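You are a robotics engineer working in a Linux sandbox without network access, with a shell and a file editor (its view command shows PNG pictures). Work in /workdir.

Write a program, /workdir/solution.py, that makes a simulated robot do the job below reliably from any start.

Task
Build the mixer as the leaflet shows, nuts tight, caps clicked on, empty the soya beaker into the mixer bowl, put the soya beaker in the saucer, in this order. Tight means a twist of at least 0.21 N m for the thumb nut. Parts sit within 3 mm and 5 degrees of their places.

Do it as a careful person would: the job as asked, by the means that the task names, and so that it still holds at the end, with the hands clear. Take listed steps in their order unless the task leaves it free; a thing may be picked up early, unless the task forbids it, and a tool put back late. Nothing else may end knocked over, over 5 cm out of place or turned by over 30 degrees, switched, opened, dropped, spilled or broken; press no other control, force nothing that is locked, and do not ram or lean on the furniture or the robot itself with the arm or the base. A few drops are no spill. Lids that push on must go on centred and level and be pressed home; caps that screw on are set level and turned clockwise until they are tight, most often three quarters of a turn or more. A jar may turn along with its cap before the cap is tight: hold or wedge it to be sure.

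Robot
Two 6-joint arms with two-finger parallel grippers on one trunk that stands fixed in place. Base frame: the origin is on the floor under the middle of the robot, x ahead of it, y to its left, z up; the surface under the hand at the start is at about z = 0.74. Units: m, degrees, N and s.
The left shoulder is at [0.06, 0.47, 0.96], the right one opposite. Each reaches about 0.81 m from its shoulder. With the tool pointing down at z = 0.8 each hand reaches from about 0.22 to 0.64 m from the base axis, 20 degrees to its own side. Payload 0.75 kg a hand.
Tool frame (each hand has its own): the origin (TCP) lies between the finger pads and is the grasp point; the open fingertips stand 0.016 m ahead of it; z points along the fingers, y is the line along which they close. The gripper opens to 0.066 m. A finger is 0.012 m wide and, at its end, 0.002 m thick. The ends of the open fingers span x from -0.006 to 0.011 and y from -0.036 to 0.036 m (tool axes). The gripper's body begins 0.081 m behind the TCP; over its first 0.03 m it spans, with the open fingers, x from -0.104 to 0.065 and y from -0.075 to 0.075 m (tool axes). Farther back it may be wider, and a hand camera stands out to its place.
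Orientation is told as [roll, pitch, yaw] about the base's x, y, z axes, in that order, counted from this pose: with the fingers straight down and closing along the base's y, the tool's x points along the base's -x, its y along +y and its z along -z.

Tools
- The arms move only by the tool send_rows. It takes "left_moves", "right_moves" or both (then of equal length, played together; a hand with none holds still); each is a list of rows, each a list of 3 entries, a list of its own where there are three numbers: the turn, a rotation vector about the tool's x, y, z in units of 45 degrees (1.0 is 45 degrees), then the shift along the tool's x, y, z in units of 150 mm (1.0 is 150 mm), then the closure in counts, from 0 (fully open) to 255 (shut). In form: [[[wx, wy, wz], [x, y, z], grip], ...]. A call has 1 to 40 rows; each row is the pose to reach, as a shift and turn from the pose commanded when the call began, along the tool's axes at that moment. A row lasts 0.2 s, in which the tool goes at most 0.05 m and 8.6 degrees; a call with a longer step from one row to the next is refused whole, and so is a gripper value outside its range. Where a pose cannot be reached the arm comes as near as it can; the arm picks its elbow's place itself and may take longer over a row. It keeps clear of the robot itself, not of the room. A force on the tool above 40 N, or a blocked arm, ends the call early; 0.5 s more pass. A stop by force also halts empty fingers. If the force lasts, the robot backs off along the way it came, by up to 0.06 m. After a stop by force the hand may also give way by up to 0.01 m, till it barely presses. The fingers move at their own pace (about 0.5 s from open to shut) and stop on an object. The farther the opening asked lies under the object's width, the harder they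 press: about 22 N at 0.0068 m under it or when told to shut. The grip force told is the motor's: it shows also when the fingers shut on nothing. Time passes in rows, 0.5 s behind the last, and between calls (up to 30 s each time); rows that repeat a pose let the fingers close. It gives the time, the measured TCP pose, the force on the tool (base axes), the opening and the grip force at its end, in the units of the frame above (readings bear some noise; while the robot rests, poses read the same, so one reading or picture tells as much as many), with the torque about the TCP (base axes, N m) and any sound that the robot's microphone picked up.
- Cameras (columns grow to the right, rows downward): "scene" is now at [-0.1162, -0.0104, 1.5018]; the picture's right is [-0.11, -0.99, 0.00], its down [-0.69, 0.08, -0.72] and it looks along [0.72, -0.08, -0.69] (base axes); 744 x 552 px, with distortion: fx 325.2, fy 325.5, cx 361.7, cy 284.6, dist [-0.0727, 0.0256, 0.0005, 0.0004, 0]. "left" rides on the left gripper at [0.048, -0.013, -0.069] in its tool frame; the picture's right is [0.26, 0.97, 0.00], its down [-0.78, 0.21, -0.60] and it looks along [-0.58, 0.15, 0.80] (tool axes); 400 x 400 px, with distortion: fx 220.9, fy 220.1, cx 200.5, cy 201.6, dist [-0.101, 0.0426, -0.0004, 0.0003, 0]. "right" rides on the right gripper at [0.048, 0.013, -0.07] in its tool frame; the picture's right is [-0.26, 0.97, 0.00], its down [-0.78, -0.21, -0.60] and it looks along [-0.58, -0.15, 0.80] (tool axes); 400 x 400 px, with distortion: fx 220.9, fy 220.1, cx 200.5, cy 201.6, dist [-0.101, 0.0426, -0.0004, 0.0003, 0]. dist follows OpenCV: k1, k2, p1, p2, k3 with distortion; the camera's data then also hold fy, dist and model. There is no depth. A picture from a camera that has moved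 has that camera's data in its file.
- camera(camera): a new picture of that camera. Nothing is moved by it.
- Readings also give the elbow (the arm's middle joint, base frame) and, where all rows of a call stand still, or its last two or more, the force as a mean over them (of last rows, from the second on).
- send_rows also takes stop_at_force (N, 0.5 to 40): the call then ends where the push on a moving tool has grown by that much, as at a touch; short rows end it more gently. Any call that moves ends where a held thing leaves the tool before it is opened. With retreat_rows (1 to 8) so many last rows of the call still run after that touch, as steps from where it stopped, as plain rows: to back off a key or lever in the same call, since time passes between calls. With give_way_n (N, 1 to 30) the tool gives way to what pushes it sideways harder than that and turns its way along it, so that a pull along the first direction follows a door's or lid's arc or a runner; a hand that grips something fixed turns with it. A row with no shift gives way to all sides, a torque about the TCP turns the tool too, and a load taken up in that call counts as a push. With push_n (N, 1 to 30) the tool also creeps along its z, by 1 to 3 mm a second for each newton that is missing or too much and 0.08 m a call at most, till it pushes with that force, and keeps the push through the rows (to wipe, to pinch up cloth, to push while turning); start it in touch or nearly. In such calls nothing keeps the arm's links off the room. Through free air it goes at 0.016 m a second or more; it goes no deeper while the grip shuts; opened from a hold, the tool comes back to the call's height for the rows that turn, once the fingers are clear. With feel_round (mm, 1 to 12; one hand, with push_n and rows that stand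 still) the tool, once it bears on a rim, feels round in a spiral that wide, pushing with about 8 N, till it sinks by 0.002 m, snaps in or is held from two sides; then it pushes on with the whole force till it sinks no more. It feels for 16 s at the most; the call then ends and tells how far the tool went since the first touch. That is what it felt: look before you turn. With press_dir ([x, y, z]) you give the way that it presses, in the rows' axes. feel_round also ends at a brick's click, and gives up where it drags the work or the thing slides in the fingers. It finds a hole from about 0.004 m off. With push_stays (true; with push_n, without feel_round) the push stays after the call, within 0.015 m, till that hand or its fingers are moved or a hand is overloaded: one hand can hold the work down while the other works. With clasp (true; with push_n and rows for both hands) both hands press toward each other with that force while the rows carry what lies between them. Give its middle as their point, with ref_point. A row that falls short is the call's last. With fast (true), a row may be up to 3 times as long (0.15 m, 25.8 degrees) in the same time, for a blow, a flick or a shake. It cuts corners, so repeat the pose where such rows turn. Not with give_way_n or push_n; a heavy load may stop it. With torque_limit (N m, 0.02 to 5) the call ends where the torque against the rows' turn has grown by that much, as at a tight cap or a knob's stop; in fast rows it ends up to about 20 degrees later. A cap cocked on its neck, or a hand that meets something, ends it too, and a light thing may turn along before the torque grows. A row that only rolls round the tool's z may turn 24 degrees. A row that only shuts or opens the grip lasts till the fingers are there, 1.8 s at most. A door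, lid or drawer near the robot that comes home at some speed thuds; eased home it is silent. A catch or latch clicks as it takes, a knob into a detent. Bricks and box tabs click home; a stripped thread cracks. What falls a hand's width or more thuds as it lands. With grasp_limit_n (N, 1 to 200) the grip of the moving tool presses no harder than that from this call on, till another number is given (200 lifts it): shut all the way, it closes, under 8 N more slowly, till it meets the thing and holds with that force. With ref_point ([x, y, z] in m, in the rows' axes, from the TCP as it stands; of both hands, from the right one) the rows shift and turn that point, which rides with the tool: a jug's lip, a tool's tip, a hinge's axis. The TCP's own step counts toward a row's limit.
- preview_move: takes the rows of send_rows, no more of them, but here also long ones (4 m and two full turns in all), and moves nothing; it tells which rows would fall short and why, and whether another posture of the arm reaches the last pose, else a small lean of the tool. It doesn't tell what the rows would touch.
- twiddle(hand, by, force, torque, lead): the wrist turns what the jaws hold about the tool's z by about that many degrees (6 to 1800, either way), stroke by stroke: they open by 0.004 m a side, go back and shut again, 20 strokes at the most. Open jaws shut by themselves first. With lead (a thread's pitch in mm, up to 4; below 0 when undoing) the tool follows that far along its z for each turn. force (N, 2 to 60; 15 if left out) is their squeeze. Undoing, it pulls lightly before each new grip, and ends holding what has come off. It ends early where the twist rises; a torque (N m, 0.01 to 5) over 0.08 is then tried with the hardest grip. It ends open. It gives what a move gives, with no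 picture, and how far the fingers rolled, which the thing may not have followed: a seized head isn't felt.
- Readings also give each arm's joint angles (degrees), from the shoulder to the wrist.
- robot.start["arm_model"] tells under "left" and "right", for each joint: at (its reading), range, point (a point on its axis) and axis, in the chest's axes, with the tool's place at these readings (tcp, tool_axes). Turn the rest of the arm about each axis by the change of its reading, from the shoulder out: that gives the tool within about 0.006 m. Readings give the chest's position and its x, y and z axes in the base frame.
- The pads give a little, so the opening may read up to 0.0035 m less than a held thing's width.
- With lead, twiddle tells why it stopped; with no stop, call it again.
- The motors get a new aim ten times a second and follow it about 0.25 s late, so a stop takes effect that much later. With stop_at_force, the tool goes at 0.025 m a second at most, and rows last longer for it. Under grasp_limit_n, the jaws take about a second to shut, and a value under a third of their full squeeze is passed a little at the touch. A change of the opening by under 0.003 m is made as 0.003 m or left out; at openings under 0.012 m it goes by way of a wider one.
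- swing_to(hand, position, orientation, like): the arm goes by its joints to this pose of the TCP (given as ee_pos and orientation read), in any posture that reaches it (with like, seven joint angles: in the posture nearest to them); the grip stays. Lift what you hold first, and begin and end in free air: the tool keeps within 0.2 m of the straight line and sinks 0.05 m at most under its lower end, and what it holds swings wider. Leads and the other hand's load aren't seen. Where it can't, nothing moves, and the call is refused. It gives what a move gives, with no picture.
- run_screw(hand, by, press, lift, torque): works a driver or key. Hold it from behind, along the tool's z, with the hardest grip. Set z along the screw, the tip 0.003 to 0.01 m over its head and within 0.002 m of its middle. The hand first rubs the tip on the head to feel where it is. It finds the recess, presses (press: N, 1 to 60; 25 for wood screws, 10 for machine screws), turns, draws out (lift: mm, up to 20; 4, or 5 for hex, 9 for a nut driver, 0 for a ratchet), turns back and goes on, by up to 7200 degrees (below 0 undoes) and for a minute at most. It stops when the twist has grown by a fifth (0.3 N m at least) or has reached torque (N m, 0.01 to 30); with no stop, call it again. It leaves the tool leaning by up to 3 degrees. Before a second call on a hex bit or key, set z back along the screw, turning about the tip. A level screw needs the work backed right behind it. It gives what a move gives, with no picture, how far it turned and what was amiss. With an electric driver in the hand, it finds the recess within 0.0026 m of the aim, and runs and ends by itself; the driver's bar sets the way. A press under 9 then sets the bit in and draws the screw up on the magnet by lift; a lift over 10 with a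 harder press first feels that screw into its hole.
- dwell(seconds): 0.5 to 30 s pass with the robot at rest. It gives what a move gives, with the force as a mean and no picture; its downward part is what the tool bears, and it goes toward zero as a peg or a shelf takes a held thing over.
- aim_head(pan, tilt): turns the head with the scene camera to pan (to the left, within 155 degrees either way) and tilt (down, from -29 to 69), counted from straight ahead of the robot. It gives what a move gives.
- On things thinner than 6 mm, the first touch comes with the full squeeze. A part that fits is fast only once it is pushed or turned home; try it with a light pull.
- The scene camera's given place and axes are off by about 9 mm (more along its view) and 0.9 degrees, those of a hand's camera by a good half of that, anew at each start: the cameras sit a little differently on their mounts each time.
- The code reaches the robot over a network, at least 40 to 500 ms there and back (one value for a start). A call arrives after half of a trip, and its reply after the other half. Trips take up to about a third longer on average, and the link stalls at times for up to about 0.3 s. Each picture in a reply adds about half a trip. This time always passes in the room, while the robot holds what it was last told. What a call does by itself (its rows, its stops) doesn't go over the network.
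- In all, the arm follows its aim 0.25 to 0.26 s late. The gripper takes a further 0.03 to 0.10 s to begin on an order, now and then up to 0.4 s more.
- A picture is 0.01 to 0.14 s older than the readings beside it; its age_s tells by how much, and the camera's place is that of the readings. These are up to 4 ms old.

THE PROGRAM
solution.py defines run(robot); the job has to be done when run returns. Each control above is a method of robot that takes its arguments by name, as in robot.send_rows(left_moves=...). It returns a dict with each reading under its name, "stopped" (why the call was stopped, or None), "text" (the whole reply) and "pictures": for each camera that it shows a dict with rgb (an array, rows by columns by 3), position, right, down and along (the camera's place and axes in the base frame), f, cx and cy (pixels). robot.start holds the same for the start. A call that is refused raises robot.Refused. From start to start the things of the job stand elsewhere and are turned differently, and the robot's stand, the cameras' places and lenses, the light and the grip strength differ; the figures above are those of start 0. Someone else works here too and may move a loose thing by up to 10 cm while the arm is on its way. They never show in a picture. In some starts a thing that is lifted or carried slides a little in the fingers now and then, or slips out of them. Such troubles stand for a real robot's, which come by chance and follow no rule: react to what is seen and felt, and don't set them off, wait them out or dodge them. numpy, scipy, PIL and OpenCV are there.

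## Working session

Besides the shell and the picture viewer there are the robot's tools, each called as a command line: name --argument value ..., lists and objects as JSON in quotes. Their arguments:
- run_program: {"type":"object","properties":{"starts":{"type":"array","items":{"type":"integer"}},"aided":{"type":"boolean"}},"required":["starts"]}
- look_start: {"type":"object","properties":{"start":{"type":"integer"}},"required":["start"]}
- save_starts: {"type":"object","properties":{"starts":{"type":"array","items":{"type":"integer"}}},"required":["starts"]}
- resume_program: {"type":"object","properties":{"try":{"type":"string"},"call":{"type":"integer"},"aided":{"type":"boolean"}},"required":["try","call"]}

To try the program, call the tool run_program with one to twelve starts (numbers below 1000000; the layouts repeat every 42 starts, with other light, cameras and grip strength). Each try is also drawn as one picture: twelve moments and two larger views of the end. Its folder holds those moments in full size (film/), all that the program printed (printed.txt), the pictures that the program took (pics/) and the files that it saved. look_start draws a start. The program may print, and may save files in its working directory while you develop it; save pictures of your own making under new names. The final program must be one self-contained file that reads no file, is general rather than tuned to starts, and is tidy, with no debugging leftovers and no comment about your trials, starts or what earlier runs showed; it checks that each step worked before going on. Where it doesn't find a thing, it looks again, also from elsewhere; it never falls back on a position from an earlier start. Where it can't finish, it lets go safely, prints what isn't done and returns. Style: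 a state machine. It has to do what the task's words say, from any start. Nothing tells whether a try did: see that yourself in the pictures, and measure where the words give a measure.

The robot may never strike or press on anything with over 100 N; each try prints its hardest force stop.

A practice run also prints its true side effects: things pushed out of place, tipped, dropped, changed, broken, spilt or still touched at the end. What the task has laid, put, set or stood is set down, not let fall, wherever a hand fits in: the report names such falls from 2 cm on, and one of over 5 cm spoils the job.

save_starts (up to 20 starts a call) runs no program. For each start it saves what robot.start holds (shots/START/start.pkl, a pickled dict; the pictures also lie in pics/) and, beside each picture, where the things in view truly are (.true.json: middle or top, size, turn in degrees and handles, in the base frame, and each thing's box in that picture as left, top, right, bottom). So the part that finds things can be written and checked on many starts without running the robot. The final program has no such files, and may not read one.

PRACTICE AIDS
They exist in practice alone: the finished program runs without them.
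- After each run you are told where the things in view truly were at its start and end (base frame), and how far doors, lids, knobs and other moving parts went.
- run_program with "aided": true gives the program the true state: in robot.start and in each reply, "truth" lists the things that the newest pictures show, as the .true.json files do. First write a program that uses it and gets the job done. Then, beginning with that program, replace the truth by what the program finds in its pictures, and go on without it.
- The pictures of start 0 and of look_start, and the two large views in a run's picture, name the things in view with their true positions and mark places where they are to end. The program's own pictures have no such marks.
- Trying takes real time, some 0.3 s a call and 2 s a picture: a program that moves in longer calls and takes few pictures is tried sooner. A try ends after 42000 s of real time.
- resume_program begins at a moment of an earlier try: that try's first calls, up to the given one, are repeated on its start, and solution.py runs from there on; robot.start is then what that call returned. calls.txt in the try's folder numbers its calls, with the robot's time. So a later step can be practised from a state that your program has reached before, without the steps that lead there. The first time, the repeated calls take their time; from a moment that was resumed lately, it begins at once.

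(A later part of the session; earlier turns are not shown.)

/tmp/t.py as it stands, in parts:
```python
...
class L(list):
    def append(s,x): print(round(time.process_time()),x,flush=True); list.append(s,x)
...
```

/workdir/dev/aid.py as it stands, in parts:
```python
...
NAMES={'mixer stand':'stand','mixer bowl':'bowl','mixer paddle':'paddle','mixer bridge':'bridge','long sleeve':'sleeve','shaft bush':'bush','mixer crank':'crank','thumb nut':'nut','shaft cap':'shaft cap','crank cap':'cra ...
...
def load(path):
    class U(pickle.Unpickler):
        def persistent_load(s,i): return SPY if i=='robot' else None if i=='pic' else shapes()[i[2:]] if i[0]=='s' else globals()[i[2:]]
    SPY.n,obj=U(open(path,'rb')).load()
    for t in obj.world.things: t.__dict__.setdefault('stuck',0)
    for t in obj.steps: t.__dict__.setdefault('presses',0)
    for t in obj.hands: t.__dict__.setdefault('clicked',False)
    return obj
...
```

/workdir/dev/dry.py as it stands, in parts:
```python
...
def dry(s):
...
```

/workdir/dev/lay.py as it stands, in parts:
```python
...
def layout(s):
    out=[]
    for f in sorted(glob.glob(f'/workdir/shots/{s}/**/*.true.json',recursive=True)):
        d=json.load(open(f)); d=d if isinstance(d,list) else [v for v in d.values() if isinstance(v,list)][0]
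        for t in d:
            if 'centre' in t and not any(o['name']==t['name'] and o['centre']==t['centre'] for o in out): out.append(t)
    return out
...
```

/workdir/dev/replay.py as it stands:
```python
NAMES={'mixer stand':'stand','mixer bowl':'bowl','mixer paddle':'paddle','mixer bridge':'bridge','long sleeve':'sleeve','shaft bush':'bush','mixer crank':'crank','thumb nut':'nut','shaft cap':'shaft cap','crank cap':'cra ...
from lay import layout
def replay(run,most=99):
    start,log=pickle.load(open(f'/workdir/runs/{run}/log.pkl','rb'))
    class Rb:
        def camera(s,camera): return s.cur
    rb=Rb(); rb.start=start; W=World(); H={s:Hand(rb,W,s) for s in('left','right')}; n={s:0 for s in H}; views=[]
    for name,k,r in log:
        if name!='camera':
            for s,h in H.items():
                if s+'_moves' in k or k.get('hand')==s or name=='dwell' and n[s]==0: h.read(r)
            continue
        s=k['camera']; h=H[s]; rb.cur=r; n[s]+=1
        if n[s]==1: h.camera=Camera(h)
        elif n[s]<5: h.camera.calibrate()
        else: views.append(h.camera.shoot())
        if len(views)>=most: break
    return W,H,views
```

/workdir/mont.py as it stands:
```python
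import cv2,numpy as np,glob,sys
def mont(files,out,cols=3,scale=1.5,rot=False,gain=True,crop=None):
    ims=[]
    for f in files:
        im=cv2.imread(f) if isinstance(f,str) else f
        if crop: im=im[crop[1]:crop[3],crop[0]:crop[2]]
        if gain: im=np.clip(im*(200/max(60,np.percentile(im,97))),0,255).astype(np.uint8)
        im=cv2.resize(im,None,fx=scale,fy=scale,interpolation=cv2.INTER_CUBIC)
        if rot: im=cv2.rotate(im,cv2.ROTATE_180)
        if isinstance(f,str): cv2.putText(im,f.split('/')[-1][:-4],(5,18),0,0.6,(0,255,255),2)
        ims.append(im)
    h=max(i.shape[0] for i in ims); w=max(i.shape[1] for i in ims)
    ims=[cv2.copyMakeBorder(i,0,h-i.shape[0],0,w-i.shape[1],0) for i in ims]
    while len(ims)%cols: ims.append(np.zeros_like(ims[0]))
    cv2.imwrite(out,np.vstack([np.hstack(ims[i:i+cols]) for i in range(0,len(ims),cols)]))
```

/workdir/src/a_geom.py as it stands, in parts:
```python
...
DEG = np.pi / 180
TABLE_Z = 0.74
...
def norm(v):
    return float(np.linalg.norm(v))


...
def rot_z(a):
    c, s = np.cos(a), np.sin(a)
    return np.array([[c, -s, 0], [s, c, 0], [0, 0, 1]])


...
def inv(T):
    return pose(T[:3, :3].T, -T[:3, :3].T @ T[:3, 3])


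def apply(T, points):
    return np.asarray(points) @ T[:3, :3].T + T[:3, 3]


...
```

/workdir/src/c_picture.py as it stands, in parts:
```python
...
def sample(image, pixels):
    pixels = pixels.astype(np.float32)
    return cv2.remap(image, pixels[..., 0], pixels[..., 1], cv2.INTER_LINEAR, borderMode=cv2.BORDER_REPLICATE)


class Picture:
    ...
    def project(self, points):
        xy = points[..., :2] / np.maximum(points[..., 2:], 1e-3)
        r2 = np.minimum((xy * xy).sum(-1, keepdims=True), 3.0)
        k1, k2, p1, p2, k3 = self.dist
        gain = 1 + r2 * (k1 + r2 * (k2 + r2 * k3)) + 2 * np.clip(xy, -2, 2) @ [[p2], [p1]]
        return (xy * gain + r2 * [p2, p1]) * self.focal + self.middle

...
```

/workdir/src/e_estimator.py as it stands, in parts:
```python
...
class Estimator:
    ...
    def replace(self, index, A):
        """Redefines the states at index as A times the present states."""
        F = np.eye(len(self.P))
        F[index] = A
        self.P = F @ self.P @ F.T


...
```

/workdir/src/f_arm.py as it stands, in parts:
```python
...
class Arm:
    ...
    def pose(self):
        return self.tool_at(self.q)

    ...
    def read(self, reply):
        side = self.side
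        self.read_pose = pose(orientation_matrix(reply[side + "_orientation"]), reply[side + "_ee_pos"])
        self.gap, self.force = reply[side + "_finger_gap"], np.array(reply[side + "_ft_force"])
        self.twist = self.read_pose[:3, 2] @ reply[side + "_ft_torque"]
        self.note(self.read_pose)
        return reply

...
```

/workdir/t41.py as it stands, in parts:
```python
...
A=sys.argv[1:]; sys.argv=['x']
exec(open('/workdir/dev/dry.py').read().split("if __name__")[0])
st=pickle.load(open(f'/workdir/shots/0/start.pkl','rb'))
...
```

```bash
cd /workdir && cat dev/dry.py dry.sh dryall.sh dv.py
```

```text
"""dry run of the planning on true layouts: python dev/dry.py starts..."""
exec(open('/workdir/dev/lib.py').read())
import traceback
def true_pose(t,cap_turn=-np.pi/2):
    k=KINDS[NAMES[t['name']]]; R=rot_z(t['yaw']*DEG)
    if t['tilt']>60: R=rot_z(t['yaw']*DEG+cap_turn)@rot_y(round(t['tilt']/90)*90*DEG)
    return resting_pose(k.shape,R,np.array(t['centre'][:2]),t['foot_top_z'][0])
LOG=[]; STOP='finish'; MAXFAIL=3; VERBOSE=bool(os.environ.get('V'))
def fake_send(self,commands,**o):
    self.rows=getattr(self,'rows',0)+len(self.rows_for(commands))+3
    self.command=commands[-1].copy(); self.q=self.command+self.play(self.command)[0]; self.stopped=None
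    self.gap=self.OPENING*(1-self.grip/255)
    if self.grip==255: self.gap=self.closing
    if 'torque_limit' in o: self.stopped='torque'; self.q[5]-=1; self.command[5]-=1
    self.twist=-.45; self.clicked=True; return {}
Arm.send=fake_send
Arm.learn_play=lambda *a:None
def fake_wake(self):
    self.q=self.inverse(self.home); self.command=self.q.copy(); self.camera=CAM[self.side]; self.closing=.026
Hand.wake=fake_wake
def fake_look(self,*w,**k):
    self.view=None; self.seen={t:True for t in w}; self.looks=getattr(self,'looks',0)+1; return True
Hand.look=fake_look
_take=Hand.take
def take(self,thing,grasp):
    self.closing=grasp.pinch.width; _take(self,thing,grasp)
Hand.take=take
_lg=Hand.let_go
def lg(self): _lg(self); self.closing=.026
Hand.let_go=lg
_pull=pull
def pull(hand,stand,drag,grasp):
    hand.closing=.008; _pull(hand,stand,drag,grasp); hand.closing=.026; LOG.append('pull%s%d'%(hand.side[0],drag.turn/DEG))
Arm.bear=lambda self,q,f,p:self.ramp(q-self.play(q)[0],2,2)
_dip=Arm.dip
Arm.dip=lambda self,point,depth:_dip(self,point,min(depth,.006))
def fwi(self,entry,depth=0): self.hand.move(self.goal(entry)); return True
def wd(self): self.hand.move(self.goal(0)); return True
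Fitting.find_way_in=fwi; Fitting.work_down=wd
def make_out(thing,views): thing.known=thing.examined=True; return True
def shows_beans(*a): return False
def measure_table(*a): pass
def find(thing,views,enough=0):
    T=TRUE.get(thing)
    if T is None: return False
    thing.reset(thing.estimator,T,variances(1,1)); thing.known=True; return True
_pick=pick_up
def pick_up(thing,plan):
    LOG.append('%s:%s%.1f'%(thing.name.replace(' ','_'),plan.hand.side[0],plan.cost)); _pick(thing,plan)
_sd=set_down
def set_down(hand,target,*a):
    LOG[-1]+='>(%d,%d)'%tuple(target[:2,3]*1e3); _sd(hand,target,*a)
_travel=Hand.travel
def travel(self,goal):
    try: _travel(self,goal)
    except Setback:
        if os.environ.get('R'):
            ob=self.world.obstacles(); out=''
            for h in np.arange(min(self.pose[2,3],goal[2,3]),1.16,.05):
                u,d=self.way_up(ob,self.pose,h),self.way_up(ob,goal,h); a=u and d and list(self.level_ways(self.tool_at(u[-1]),self.tool_at(d[-1])) if self.held and self.held.kind.vessel else self.joint_ways(u[-1],d[-1]))
                out+=' '+'u'*(not u)+'d'*(not d)+('' if not(u and d) else 'a' if not a else '%.0f'%(1e3*max(min(self.clearance(ob,self.tool_at(q)) for q in w) for w in a)))
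            print('  route',self.held and self.held.name,(self.q/DEG).round(),'%.0f'%(1e3*self.clearance(ob,self.pose)),self.pose[:3,3],'->',(self.readings_for(goal)/DEG).round(),'%.0f'%(1e3*self.clearance(ob,goal)),goal[:3,3],out)
        raise
Hand.travel=travel
def draw(job,poses=None,title=''):
    im=np.full((300,490,3),255,np.uint8); px=lambda p:np.round(np.c_[(.50-p[:,1])*400,(.90-p[:,0])*400]).astype(np.int32)
    for h in job.hands:
        for r in(.195,.57): cv2.circle(im,tuple(px(h.shoulder[None])[0].tolist()),int(r*400),(200,200,200))
    W=job.world; cv2.rectangle(im,*map(tuple,px(W.table).tolist()),(255,200,200)); cv2.line(im,*map(tuple,px(np.array([[.178,.5],[.178,-.7]])).tolist()),(200,200,200))
    C={'green':(0,140,0),'red':(0,0,255),'brass':(0,170,220),'orange':(0,120,255),'blue':(255,0,0),'wood':(30,70,130),'steel':(130,130,130),'white':(220,0,220),'black':(0,0,0)}
    for t in W.things:
        T=poses[t] if poses else t.pose
        cv2.polylines(im,[cv2.convexHull(px(apply(T,t.shape.cloud)))],True,C[t.kind.material])
        if t.name=='stand':
            for p in px(apply(T,np.array([[.125,0,0],[-.125,0,0]]))): cv2.circle(im,tuple(p.tolist()),2,(0,0,0))
    cv2.putText(im,title,(5,18),0,.6,(0,0,0),2); return im
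def dry(s):
    global CAM,TRUE
    st=pickle.load(open(f'/workdir/shots/{s}/start.pkl','rb'))
    class Rb:
        start=st
        class Refused(Exception): pass
        def camera(s,camera): return st
    job=Job(Rb()); W=job.world; CAM={h.side:Camera(h) for h in job.hands}; TRUE={}; LOG.clear()
    L=layout(s)
    for t in L:
        if t['name'] in NAMES:
            c=[x for x in W.all(NAMES[t['name']]) if x not in TRUE]
            if c: TRUE[c[0]]=true_pose(t)
    S=TRUE[W['stand']]; TRUE[W['leaflet']]=pose(p=[np.clip(S[0,3]+.26,.75,.86),-.05,TABLE_Z])
    if W['board'] not in TRUE:
        a,b=[TRUE[x][:3,3] for x in W.all('sleeve')]; TRUE[W['board']]=pose(rot_z(np.pi/2),[(a[0]+b[0])/2-.02,(a[1]+b[1])/2-.05,TABLE_Z])
    for x in W.things:
        if x not in TRUE: print('   missing',x.name); TRUE[x]=pose(p=[.55,-.55,TABLE_Z])
    W.table[0]=[min(.29,min(apply(T,x.shape.corners)[:,0].min() for x,T in TRUE.items())-.02),min(-.64,min(T[1,3] for T in TRUE.values())-.05)]; W.wall=W.table[0,1]-.033
    t0=time.process_time()
    state=job.wake; job.fail=[]
    while state and state.__name__!=STOP:
        try: state=state()
        except Setback as e:
            where='/'.join(f.name for f in traceback.extract_tb(e.__traceback__)[1:] if 'src' in f.filename); job.fail.append(where+': '+str(e)); LOG.append('!')
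            if len(job.fail)>=MAXFAIL: break
            state=job.recover
        except Exception: traceback.print_exc(file=sys.stdout); break
    cv2.imwrite('/tmp/dry/%da.png'%s,draw(job,TRUE,'%d'%s)); cv2.imwrite('/tmp/dry/%db.png'%s,draw(job,None,'%d end'%s))
    if job.fail:
        sh={id(k.shape):n for n,k in KINDS.items()}; sh.update({id(PEG):'PEG',id(MIXER):'MIXER'})
        class P(pickle.Pickler):
            def persistent_id(_,o): return 'robot' if o is job.robot else 's:'+sh[id(o)] if isinstance(o,Shape) else 'c:'+o.__name__ if isinstance(o,type) and globals().get(o.__name__) is o and o.__module__=='__main__' else None
        P(open('/tmp/dry/%d.pkl'%s,'wb')).dump((0,job))
    if VERBOSE: print('   ',' '.join(LOG))
    print(s,'OK' if not job.left_to_do() else 'FAIL%d'%len(job.left_to_do()),'t%.0f'%(time.process_time()-t0),'rows',sum(h.rows for h in job.hands),np.round(place_of(job.stand.pose)*[1e3,1e3,57.3]).astype(int),'pulls',sum('pull' in x for x in LOG),'moves',sum('>' in x for x in LOG)-1,[x for x in LOG if ':' in x and float(x.split(':')[1][1:].split('>')[0])>4.5] or '',*dict.fromkeys(job.fail),flush=True)
    return job
if __name__=='__main__':
    for s in sys.argv[1:]: job=dry(int(s))
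#!/bin/bash
# dry.sh starts... : two at a time
cd /workdir; a=(); b=(); i=0; for s in "$@"; do if ((i++%2)); then b+=($s); else a+=($s); fi; done
(timeout ${T:-570} python dev/dry.py ${a[@]} > /tmp/d0.txt 2>&1 & timeout ${T:-570} python dev/dry.py ${b[@]} > /tmp/d1.txt 2>&1; wait); cat /tmp/d0.txt /tmp/d1.txt | cut -c1-${W:-330}
#!/bin/bash
# dryall.sh starts... -> /tmp/dry/N.txt
mkdir -p /tmp/dry; cd /workdir; printf '%s\n' "$@" | xargs -P2 -I{} sh -c 'V=1 timeout 400 python dev/dry.py {} > /tmp/dry/{}.txt 2>&1'
for s in "$@"; do tail -1 /tmp/dry/$s.txt | cut -c1-${W:-300}; done
import sys,cv2,numpy as np
ims=[cv2.imread(f'/tmp/dry/{a}.png') for a in sys.argv[1:]]
while len(ims)%3: ims.append(ims[0]*0+255)
cv2.imwrite('v/a.png',np.vstack([np.hstack(ims[i:i+3]) for i in range(0,len(ims),3)]))
```

```bash
cd /workdir && cat t45.py && cat dev/lib.py | head -60 && cat src/f_arm.py
```

```text
exec(open('/workdir/dev/lib.py').read())
ims=[]
for s in sys.argv[1:]:
    st=pickle.load(open(f'shots/{s}/start.pkl','rb')); d=st['pictures']['scene']; p=Picture(d)
    X,Y=np.mgrid[1.0:.16:-.002,.5:-.72:-.002]; px=p.project(apply(inv(p.given_pose),np.dstack([X,Y,0*X+.74])))
    im=sample(d['rgb'],px)[:,:,::-1].astype(float); im=np.clip(im*150/np.median(im),0,255).astype(np.uint8).copy()
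    for x in(.3,.5,.7,.8,.9): cv2.line(im,(0,int((1-x)/.002)),(25,int((1-x)/.002)),(0,255,255)); cv2.putText(im,str(x),(28,int((1-x)/.002)),0,.4,(0,255,255))
    cv2.line(im,(250,0),(250,20),(0,255,255)); cv2.putText(im,s,(560,25),0,.8,(0,255,255),2); ims.append(cv2.resize(im,None,fx=.8,fy=.8,interpolation=cv2.INTER_AREA))
while len(ims)%3: ims.append(ims[0]*0)
cv2.imwrite('v/a.png',np.vstack([np.hstack(ims[i:i+3]) for i in range(0,len(ims),3)]))
import glob,pickle,time,sys,os,json
os.environ.setdefault('OMP_NUM_THREADS','1'); os.environ.setdefault('OPENBLAS_NUM_THREADS','1')
for _f in sorted(glob.glob('/workdir/src/*.py')):
    exec(compile(open(_f).read(),_f,'exec'))
sys.path.insert(0,'/workdir')
from mont import mont
from plot import panel,grid
np.set_printoptions(precision=3,suppress=True,linewidth=190)
def canvas(pic,z=2):
    im=np.clip(pic.level*np.array([200,180,150])*0.9,0,255).astype(np.uint8)[:,:,::-1]
    return cv2.resize(np.ascontiguousarray(im),None,fx=z,fy=z,interpolation=cv2.INTER_CUBIC)
def dots(im,px,col,z=2):
    for u,v in px:
        u=int(round((u+.5)*z-.5));v=int(round((v+.5)*z-.5))
        if 0<=u<im.shape[1]-1 and 0<=v<im.shape[0]-1: im[v:v+(2 if z>1.9 else 1),u:u+(2 if z>1.9 else 1)]=col
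from scipy.spatial import cKDTree
def tool_read(r,side):
    return pose(Rotation.from_euler('xyz',r[side+'_orientation'],degrees=True).as_matrix()@TOOL_DOWN,r[side+'_ee_pos'])
def shape_jac(fit,shapes,h):
    """normal displacement (px) of the fit's samples per unit parameter"""
    c=fit.seen; T=fit.pose; back=inv(T); eye=back[:3,3]
    base=fit.shape.outline(eye); idx=cKDTree(base[:,:3]).query(apply(back,c.points))[1]
    key=lambda r: np.c_[r[:,:3],r[:,3:9]*2e-3*np.array([0,0,0,1,1,1])]
    B=base[idx]; p0=fit.picture.project(apply(T,B[:,:3])); cols=[]
    for s in shapes:
        R=s.outline(eye); d,j=cKDTree(key(R)).query(key(B))
        dp=R[j,:3]-B[:,:3]; dp-=B[:,3:6]*(dp*B[:,3:6]).sum(1,keepdims=True)
        cols.append(np.where(d<2.5e-3,((fit.picture.project(apply(T,B[:,:3]+dp))-p0)*c.normal).sum(1)/h,0))
    return np.array(cols).T
def resid(fit):
    """residual of samples at the final pose, weights"""
    c=fit.contour(fit.pose); place,trust,gate,inner=fit.profiles(c); vote=trust*gate/(1+(place/1.5)**2)**2
    b=vote.argmax(1); r=np.arange(c.count); fit.seen=c
    return place[r,b],vote[r,b]
def table_colour(pic):
    px=pic.rgb.reshape(-1,3)[::7]+1; a=np.log(px[:,0]/px[:,1]); b=np.log(px[:,1]/px[:,2])
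    return np.median(px[(px.mean(1)>60)&(a>-.1)&(a<.4)&(b>0.0)&(b<.6)],0)
sys.path.insert(0,'/workdir/dev'); exec(open('/workdir/dev/replay.py').read())
# ---------------------------------------------------------------------------
# The arms: kinematics, and moves that allow for the joints' play
# ---------------------------------------------------------------------------

class Setback(Exception):
    """A step did not work as meant; the state machine decides how to go on."""


class NoViewpoint(Setback):
    """There is no place from which to look at something."""


class NoWay(Setback):
    """No way was found to take or move a thing."""


def orientation_matrix(roll_pitch_yaw):
    return Rotation.from_euler("xyz", roll_pitch_yaw, degrees=True).as_matrix() @ TOOL_DOWN


def raised(T, height):
    return T + np.outer([0, 0, height, 0], [0, 0, 0, 1])


def within(miss, allowed):
    return norm(miss[:2]) < allowed[0] and (np.abs(miss) < allowed).all()


class Arm:
    UPPER, CRANKED, FOREARM, HAND = 0.30585, 11.227 * DEG, 0.3, 0.1998
    LOWEST = np.radians([-120, -95, 14, -150, 18, -168])
    HIGHEST = np.radians([120, 66, 165, 150, 120, 168])
    EASY = np.radians([[-90, -60, 50, -60, 45, -110], [90, 50, 140, 60, 110, 110], [30, 20, 20, 60, 20, 50]])
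    OFFSETS = np.radians([1.0, 0.4, 0.5, 2.6, 2.0, 2.6])
    WANDER = np.radians([0.04, 0.04, 0.06, 0.08, 0.08, 0.08])
    SCATTER = np.radians([0.09, 0.13, 0.18, 0.13, 0.16, 0.13])
    LEARNABLE = np.radians([[0.8, 1.8, 3.0, 2.0, 2.0, 1.5], [0.1, 0.5, 0.3, 0.12, 0.15, 0.12]]).T
    STIFFNESS = np.array([130, 180, 180, 35, 35, 7.4])
    OPENING = 0.066

    def __init__(self, robot, estimator, side):
        self.robot, self.estimator, self.side = robot, estimator, side
        self.sign = 1 if side == "right" else -1
        self.shoulder = np.array([0.06, -0.47 * self.sign, 0.96])
        self.errors = np.zeros(15)
        self.index = estimator.enrol(self, np.diag(np.r_[self.OFFSETS, self.WANDER, 0.005, 0.005, 0.001] ** 2))
        self.q = None
        self.read(robot.start)
        self.command = self.q.copy()
        self.learnt, self.doubt = np.zeros((6, 2)), np.tile(np.diag([25.0, 0.5]), (6, 1, 1))
        self.grip, self.held, self.stopped, self.clicked = 0, None, None, False

    # Kinematics. Joint vectors are readings; poses are true ones, as far as the filter knows.

    def chain(self, q):
        """The nominal tool pose, and each joint's axis and a point on it."""
        turret = rot_z(q[0])
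        elbow = self.shoulder + (turret @ rot_y(q[1] + self.CRANKED))[:, 2] * self.UPPER
        forearm = turret @ rot_y(q[1] + q[2])
        wrist = elbow + forearm[:, 2] * self.FOREARM
        rolled = forearm @ rot_z(q[3])
        R = rolled @ rot_y(q[4]) @ rot_z(q[5])
        axes = np.array([UP, turret[:, 1], turret[:, 1], forearm[:, 2], rolled[:, 1], R[:, 2]])
        points = np.array([self.shoulder, self.shoulder, elbow, wrist, wrist, wrist])
        return pose(R, wrist + R[:, 2] * self.HAND), axes, points

    def inverse(self, T):
        """The nominal joint angles for a tool pose, or for an array of them."""
        w = T[..., :3, 3] - T[..., :3, 2] * self.HAND - self.shoulder
        a, b, d = self.UPPER, self.FOREARM, np.linalg.norm(w, axis=-1)
        lift = np.arccos(np.clip((a * a + d * d - b * b) / (2 * a * d), -1, 1))
        bend = np.arccos(np.clip((d * d - a * a - b * b) / (2 * a * b), -1, 1))
        q1, q2 = np.arctan2(w[..., 1], w[..., 0]), np.arccos(w[..., 2] / d) - lift - self.CRANKED
        q3 = bend + self.CRANKED
        c1, s1, c, s = (f(angle)[..., None] for angle in (q1, q2 + q3) for f in (np.cos, np.sin))
        outward, y = c1 * T[..., 0, :3] + s1 * T[..., 1, :3], c1 * T[..., 1, :3] - s1 * T[..., 0, :3]
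        x, z = c * outward - s * T[..., 2, :3], s * outward + c * T[..., 2, :3]
        return np.stack([q1, q2, q3, np.arctan2(y[..., 2], x[..., 2]), np.arccos(np.clip(z[..., 2], -1, 1)),
                         np.arctan2(z[..., 1], -z[..., 0])], -1)

    def shift(self, step):
        self.errors += step

    def tool_at(self, q):
        T = self.chain(q + self.errors[:6] + self.errors[6:12])[0]
        T[:3, 3] += self.errors[12:]
        return T

    @property
    def pose(self):
        return self.tool_at(self.q)

    def locate(self):
        _, axes, points = self.chain(self.q + self.errors[:6])
        twists = np.vstack([cross(points + self.errors[12:], axes).T, axes.T])
        J = self.estimator.locate()[1]
        J[:, self.index] = np.hstack([twists, twists, np.eye(6, 3)])
        return self.pose, J

    def readings_for(self, T):
        return self.inverse(T - pose(np.eye(3), self.errors[12:]) + np.eye(4)) - self.errors[:6] - self.errors[6:12]

    def solve(self, T, margin=0.0):
        """The readings at which the tool truly is at T, or None if it can't get there."""
        q = self.readings_for(T)
        return q if (q > self.LOWEST + margin).all() and (q < self.HIGHEST - margin).all() else None

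    def strain(self, T):
        """How awkward tool poses are for the arm; infinite where they are out of reach."""
        q = self.readings_for(T)
        beyond = np.maximum(0, np.maximum(self.EASY[0] - q, q - self.EASY[1])) / self.EASY[2]
        reached = ((q > self.LOWEST + 4 * DEG) & (q < self.HIGHEST - 4 * DEG)).all(-1)
        return np.where(reached, (beyond ** 2).sum(-1), np.inf)

    # Readings

    def note(self, T):
        """Takes in a read tool pose; the part of the arm's error that wanders fades with travel."""
        q = self.inverse(T)
        if self.q is not None:
            keep = np.exp(-norm(q - self.q) / (40 * DEG) - 0.01)
            wander = slice(self.index.start + 6, self.index.start + 12)
            self.errors[6:12] *= keep
            self.estimator.replace(wander, keep * np.eye(len(self.estimator.P))[wander])
            self.estimator.P[wander, wander] += (1 - keep ** 2) * np.diag(self.WANDER ** 2)
        self.q = q

    def read(self, reply):
        side = self.side
        self.read_pose = pose(orientation_matrix(reply[side + "_orientation"]), reply[side + "_ee_pos"])
        self.gap, self.force = reply[side + "_finger_gap"], np.array(reply[side + "_ft_force"])
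        self.twist = self.read_pose[:3, 2] @ reply[side + "_ft_torque"]
        self.note(self.read_pose)
        return reply

    # Moves

    def play(self, q):
        """The middle and half the width of the band, counted from the command, in which the readings rest."""
        T, axes, points = self.chain(q)
        moment = 9 * (points[3] + T[:3, 2] * 0.085 - points)
        moment[1:3] += 7.75 * (points[2] - points[1:3]) + 4 * (points[3] - points[1:3])
        load = (cross(moment, -UP) * axes).sum(1)
        sag = [0, 0.25, 0.4, 0, 0, 0] + load * [0, 0.14, 0, 0.45, 0.3, 0]
        half = [0.14, 0.5, 0.42, 0.15, 0.18, 0.15] + load * [0, 0.08, 0, 0, 0, 0]
        return sag * DEG + self.learnt[:, 0], half * DEG + self.learnt[:, 1]

    def learn_play(self, miss, sense, travel):
        """A small Kalman filter for each joint. The band's middle changes with the posture."""
        keep = np.exp(-travel / 0.25 - 0.002)
        self.doubt[:, 0, 0] += (1 - keep ** 2) * (25 - self.doubt[:, 0, 0])
        self.doubt[:, [0, 1], [1, 0]] *= keep
        dragged = (sense == 0) & (np.abs(miss) > 0.15 * DEG)
        sense = np.where(dragged, np.sign(miss), sense)
        h = np.column_stack([np.abs(sense), -sense])
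        Ph = np.einsum("jab,jb->ja", self.doubt, h)
        gain = Ph / (1 + (h * Ph).sum(1, keepdims=True))
        self.doubt -= gain[:, :, None] * Ph[:, None]
        self.learnt = np.clip(self.learnt + gain * miss[:, None], -self.LEARNABLE, self.LEARNABLE)

    def commands_along(self, path):
        """Commands that make the readings follow path, where that ends, and which way each joint went last."""
        commands, last, sense = [], self.q, np.zeros(6)
        for q in path:
            moving = np.abs(q - last) > 0.02 * DEG
            sense = np.where(moving, np.sign(q - last), sense)
            sag, half = self.play(q)
            if not commands:
                commands.append(last - sag + sense * half)
            last = np.where(moving, q, last)
            commands.append(last - sag + sense * half)
        return commands, last, sense

    def rows_for(self, commands):
        """Splits the commands into steps that a row may take."""
        steps, last = [], self.command
        for q in commands:
            count, load = 0, 1.0
            while load >= 1:
                count = int(max(count, 1) * load - 1e-9) + 1
                part = [last + (q - last) * k / count for k in range(count + 1)]
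                tools = [self.chain(p)[0] for p in part]
                gaps = [pose_gap(a, b) for a, b in zip(tools, tools[1:])]
                turn = 8.3 * DEG if (q != last)[:5].any() else 23 * DEG
                load = max(max(norm(gap[:3]) / 0.048, norm(gap[3:]) / turn) for gap in gaps)
            steps += part[1:]
            last = q
        return steps

    def send(self, commands, **options):
        """Plays joint commands; returns the last reply."""
        steps = self.rows_for(commands)
        while True:
            batch, steps = steps[:40], steps[40:]
            back = inv(self.chain(self.command)[0])
            rows = [[list(rot_log(D[:3, :3]) / (45 * DEG)), list(D[:3, 3] / 0.15), self.grip]
                    for D in (back @ self.chain(q)[0] for q in batch)]
            reply = self.read(self.robot.send_rows(**{self.side + "_moves": rows}, **options))
            self.command = batch[-1]
            self.clicked |= any(word in str(reply.get("heard")) for word in ("snap", "click"))
            self.stopped = reply["stopped"] or next((key for key in reply if "out of reach" in key), None)
            if self.stopped:
                self.command = self.q.copy()
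            if self.stopped or not steps:
                return reply

    def follow(self, path, rest=3, contact=False, **options):
        """Moves along a path of readings and ends with the motors at ease. Free moves teach it the play."""
        travel = 0.4 * norm((path[-1] - self.q)[:5])
        if travel > 0.1:
            self.learnt[:, 0] *= 0.3
        commands, end, sense = self.commands_along(path)
        reply = self.send(commands + commands[-1:] * rest + [end - self.play(end)[0]], **options)
        self.learn_play(*((0 * end, 0 * sense) if self.stopped or contact else (self.q - end, sense)), travel)
        return reply

    def ramp(self, command, rows, rest):
        return self.send([self.command + (command - self.command) * min(1, (k + 1) / rows) for k in range(rows + rest)])

    def relax(self, rows=1):
        """Takes the load off the motors where the arm stands."""
        return self.ramp(self.q - self.play(self.q)[0], rows, rows > 1)

    def bear(self, q, force, point):
        """Commands the posture q, and so far beyond it that a point of the tool pushes with the force."""
        torques = force @ self.levers(point)[:3]
        sag, half = self.play(q)
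        return self.ramp(q - sag + np.clip(torques, -1, 1) * half + torques / self.STIFFNESS, 2, 2)

    def straight(self, goal, step=0.02, start=None):
        """Readings along the straight way to goal, or None."""
        start = self.pose if start is None else start
        gap = pose_gap(goal, start)
        count = int(max(norm(gap[:3]), norm(gap[3:]) * 0.2) / step) + 1
        path = [self.solve(nudged(start, gap * (k + 1) / count), -2 * DEG) for k in range(count)]
        if any(q is None for q in path):
            return None
        return path if np.abs(np.diff([self.readings_for(start)] + path, axis=0)).max() < 30 * DEG else None

    def move(self, goal, step=0.02, **options):
        path = self.straight(goal, step)
        if path is None:
            raise Setback("a straight move is out of reach")
        return self.follow(path, **options)

    def levers(self, point):
        """How a point of the tool shifts, and how the tool turns, with each joint."""
        T, axes, points = self.chain(self.q + self.errors[:6])
        return np.vstack([cross(axes, apply(T, point) - points).T, axes.T])

    def miss(self, goal, point):
        return np.r_[apply(goal, point) - apply(self.pose, point), pose_gap(goal, self.pose)[3:]]

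    def trim(self, miss, levers, allowed):
        """The change of readings that best makes up for a miss. Each joint that moves adds scatter."""
        miss, J = miss / allowed, levers / allowed[:, None]
        best = miss @ miss, np.zeros(6)
        for choice in range(1, 64):
            free, dq = [j for j in range(6) if choice >> j & 1], np.zeros(6)
            dq[free] = np.linalg.lstsq(J[:, free], miss, rcond=1e-3)[0]
            cost = norm(J @ dq - miss) ** 2 + 0.5 * norm((J * self.SCATTER)[:, free]) ** 2
            if cost < best[0]:
                best = cost, dq
        return best[1]

    def settle(self, goal, point=(0, 0, 0), across=MM, along=2 * MM, lean=DEG, tries=5, hover=0.0):
        """Brings a point of the tool to its place in goal, or to where a dip by hover will take it there."""
        allowed = np.array([across, across, along, lean, lean, lean])
        for _ in range(tries):
            miss, levers = self.miss(goal, point), self.levers(point)
            if hover:
                shear = np.eye(6)
                shear[:2, 2] = -levers[:2, 1] / levers[2, 1]
                miss, levers = shear @ miss + np.eye(6)[2] * hover, shear @ levers
            dq = self.trim(miss, levers, allowed)
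            if within(miss, allowed) or not dq.any():
                break
            self.follow([self.q + dq])
            if self.stopped:
                break

    def dip(self, point, depth):
        """Lowers a point of the tool by the shoulder alone, which bears lightly on whatever stops it."""
        step = -np.eye(6)[1] * depth / self.levers(point)[2, 1]
        self.follow([self.q + step / 2, self.q + step], 4, depth > 0)

    def set_grip(self, gap, rows=1, **options):
        self.grip = int(np.clip(round(255 * (1 - gap / self.OPENING)), 0, 255))
        return self.send([self.command] * rows, **options)

    def swing(self, T):
        """A long move through free air that also puts the command at a known place."""
        angles = Rotation.from_matrix(T[:3, :3] @ TOOL_DOWN).as_euler("xyz", degrees=True)
        self.read(self.robot.swing_to(hand=self.side, position=list(T[:3, 3]), orientation=list(angles)))
        self.command = self.inverse(T)
```

```bash
cd /workdir && cat > t46.py <<'EOF'
exec(open('/workdir/dev/lib.py').read())
from scipy.optimize import minimize
out={}; ims=[]
for s in range(42):
    st=pickle.load(open(f'shots/{s}/start.pkl','rb')); d=st['pictures']['scene']; p=Picture(d)
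    rgb=d['rgb'].astype(np.float32); g=rgb.min(2); back=inv(p.given_pose)
    # front face quad
    def quad(x,y,a,grow=0):
        T=pose(rot_z(a),[x,y,.74]); n=np.array([.135,0,.266]); n/=norm(n)
        P=np.array([[-.09,-.2,0],[-.09,.2,0],[.045,.2,.266],[.045,-.2,.266]])+grow*np.array([-n+[0,-1,0],-n+[0,1,0],n+[0,1,0],n+[0,-1,0]])
        return apply(T,P)
    t=np.linspace(0,1,30)[:,None]
    def ring(Q): return np.vstack([Q[i]+(Q[(i+1)%4]-Q[i])*t for i in range(4)])
    G=cv2.GaussianBlur(g,(0,0),1.0)
    def score(v):
        a=sample(G,p.project(apply(back,ring(quad(*v,-.004))))); b=sample(G,p.project(apply(back,ring(quad(*v,.008)))))
        return -np.minimum(a-b,40).mean()
    best=min(((score((x,y,a)),(x,y,a)) for x in np.arange(.68,1.0,.01) for y in np.arange(-.25,.2,.01) for a in(0,)),key=first)
    r=minimize(score,best[1],method='Nelder-Mead',options=dict(initial_simplex=np.array(best[1])+np.vstack([np.zeros(3),np.diag([.01,.01,.05])])))
    out[s]=list(r.x); print(s,'%.0f'%r.fun,np.round(r.x*[1e3,1e3,57.3]).astype(int),end=' | ')
    im=np.ascontiguousarray(d['rgb'][:,:,::-1]); cv2.polylines(im,[np.round(p.project(apply(back,quad(*r.x)))).astype(np.int32)],True,(0,0,255)); cv2.putText(im,str(s),(240,150),0,.6,(0,255,255),2); ims.append(im[125:290,230:490])
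json.dump(out,open('dev/leaflets.json','w'))
cv2.imwrite('v/a.png',np.vstack([np.hstack(ims[i:i+6]) for i in range(0,42,6)]))
EOF
timeout 560 python t46.py
```

```text
0 -16 [ 811 -106    1] | 1 -11 [783 -81   0] | 2 -12 [992 -31   1] | 3 -7 [974 -28   0] | 4 -15 [ 759 -114   -1] | 5 -18 [796 -69  -3] | 6 -14 [784 -15  -2] | 7 -14 [ 776 -115   -7] | 8 -16 [750 -99  -2] | 9 -18 [853 -15   1] | 10 -11 [782 -71   0] | 11 -14 [759 -28  -4] | 12 -26 [ 772 -138    6] | 13 -14 [797 -54  -1] | 14 -21 [814 -76  -4] | 15 -13 [ 765 -100   -2] | 16 -20 [854  57  -2] | 17 -10 [801  58   0] | 18 -12 [821 -55  -1] | 19 -11 [749   1   0] | 20 -10 [869 -50   2] | 21 -14 [870 -60   1] | 22 -21 [779 -59   1] | 23 -12 [908 -70   3] | 24 -23 [903 -77  -5] | 25 -20 [757 -25  -1] | 26 -13 [918 -40  -1] | 27 -15 [ 739 -104   -1] | 28 -12 [720 -52   2] | 29 -11 [989  -1   0] | 30 -17 [728 -37  -1] | 31 -14 [776  28   1] | 32 -16 [928 -90  -1] | 33 -12 [750  -8   0] | 34 -19 [ 875 -108    2] | 35 -13 [690  36   4] | 36 -11 [709  69   3] | 37 -16 [894 -41   5] | 38 -14 [ 803 -113    1] | 39 -16 [ 734 -101   -1] | 40 -14 [ 801 -181   -1] | 41 -6 [701  19  -2] | 
```

View /workdir/v/a.png

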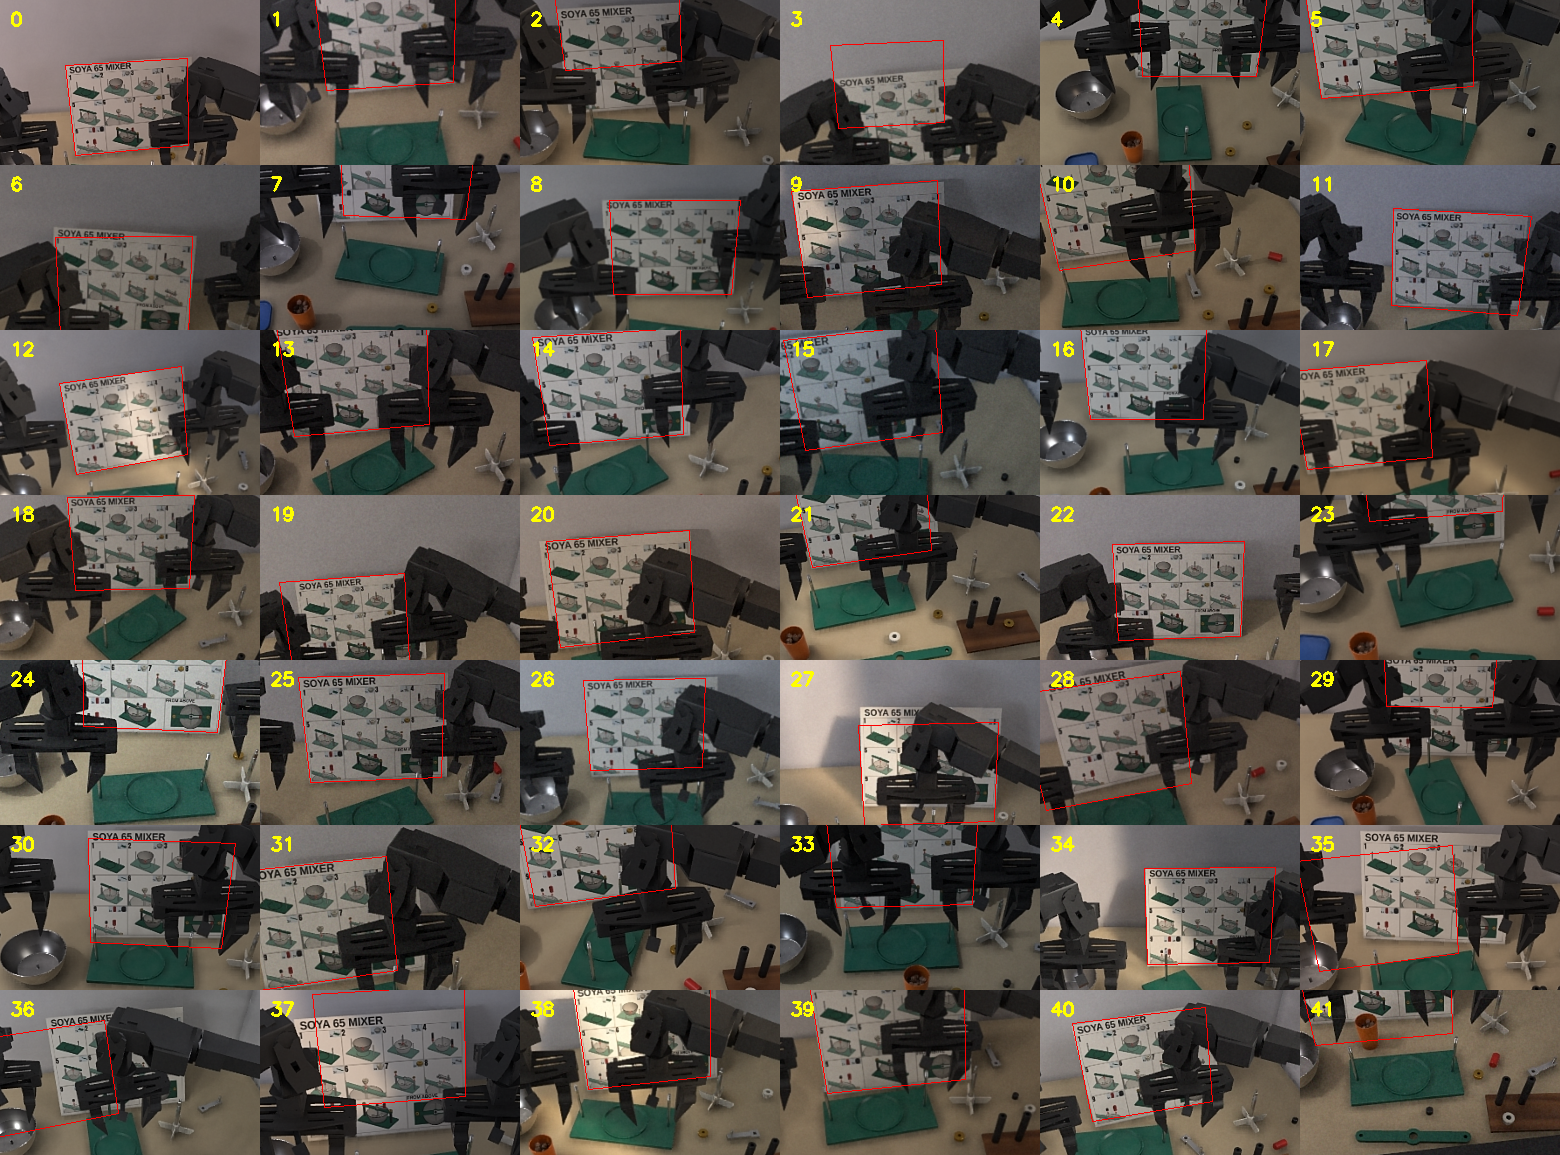

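```bash
cd /workdir && cat > /tmp/a.py <<'EOF'
exec(open('/workdir/dev/lib.py').read())
L=json.load(open('dev/leaflets.json'))
fix={2:(.80,-.03,0),3:(.80,-.04,0),21:(.80,-.06,0),23:(.80,-.07,0),27:(.79,-.11,0),29:(.735,-.02,0),35:(.745,-.06,0),36:(.76,-.06,0),37:(.76,-.04,0),41:(.73,.04,0),20:(.85,-.07,0),26:(.885,-.04,0)}
for s in range(42):
    if s in fix: L[str(s)]=list(fix[s])
    st=[t for t in layout(s) if NAMES.get(t['name'])=='stand'][0]
    c=st['centre']; far=c[0]+abs(np.cos(st['yaw']*DEG))*.145+abs(np.sin(st['yaw']*DEG))*.075
    print(s,'%.0f'%((L[str(s)][0]-.09-far)*1e3),end=' | ')
json.dump(L,open('dev/leaflets.json','w'))
print(layout(0)[0])
EOF
python /tmp/a.py
python - <<'EOF'
s=open('/workdir/dev/dry.py').read()
s=s.replace("S=TRUE[W['stand']]; TRUE[W['leaflet']]=pose(p=[np.clip(S[0,3]+.26,.75,.86),-.05,TABLE_Z])","x,y,a=json.load(open('/workdir/dev/leaflets.json'))[str(s)]; TRUE[W['leaflet']]=pose(rot_z(a*.3),[x,y,TABLE_Z])")
open('/workdir/dev/dry.py','w').write(s)
EOF
```

```text
0 55 | 1 178 | 2 36 | 3 82 | 4 58 | 5 19 | 6 79 | 7 110 | 8 105 | 9 26 | 10 53 | 11 -15 | 12 114 | 13 47 | 14 67 | 15 41 | 16 176 | 17 128 | 18 40 | 19 31 | 20 24 | 21 57 | 22 40 | 23 84 | 24 200 | 25 42 | 26 143 | 27 83 | 28 6 | 29 7 | 30 8 | 31 44 | 32 47 | 33 81 | 34 47 | 35 41 | 36 65 | 37 47 | 38 59 | 39 14 | 40 71 | 41 125 | {'name': 'mixer stand', 'centre': [0.556, -0.017, 0.808], 'size': [0.29, 0.15, 0.137], 'yaw': -105.0, 'tilt': 0, 'foot_top_z': [0.74, 0.877], 'box': [31, 127, 177, 272]}
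```

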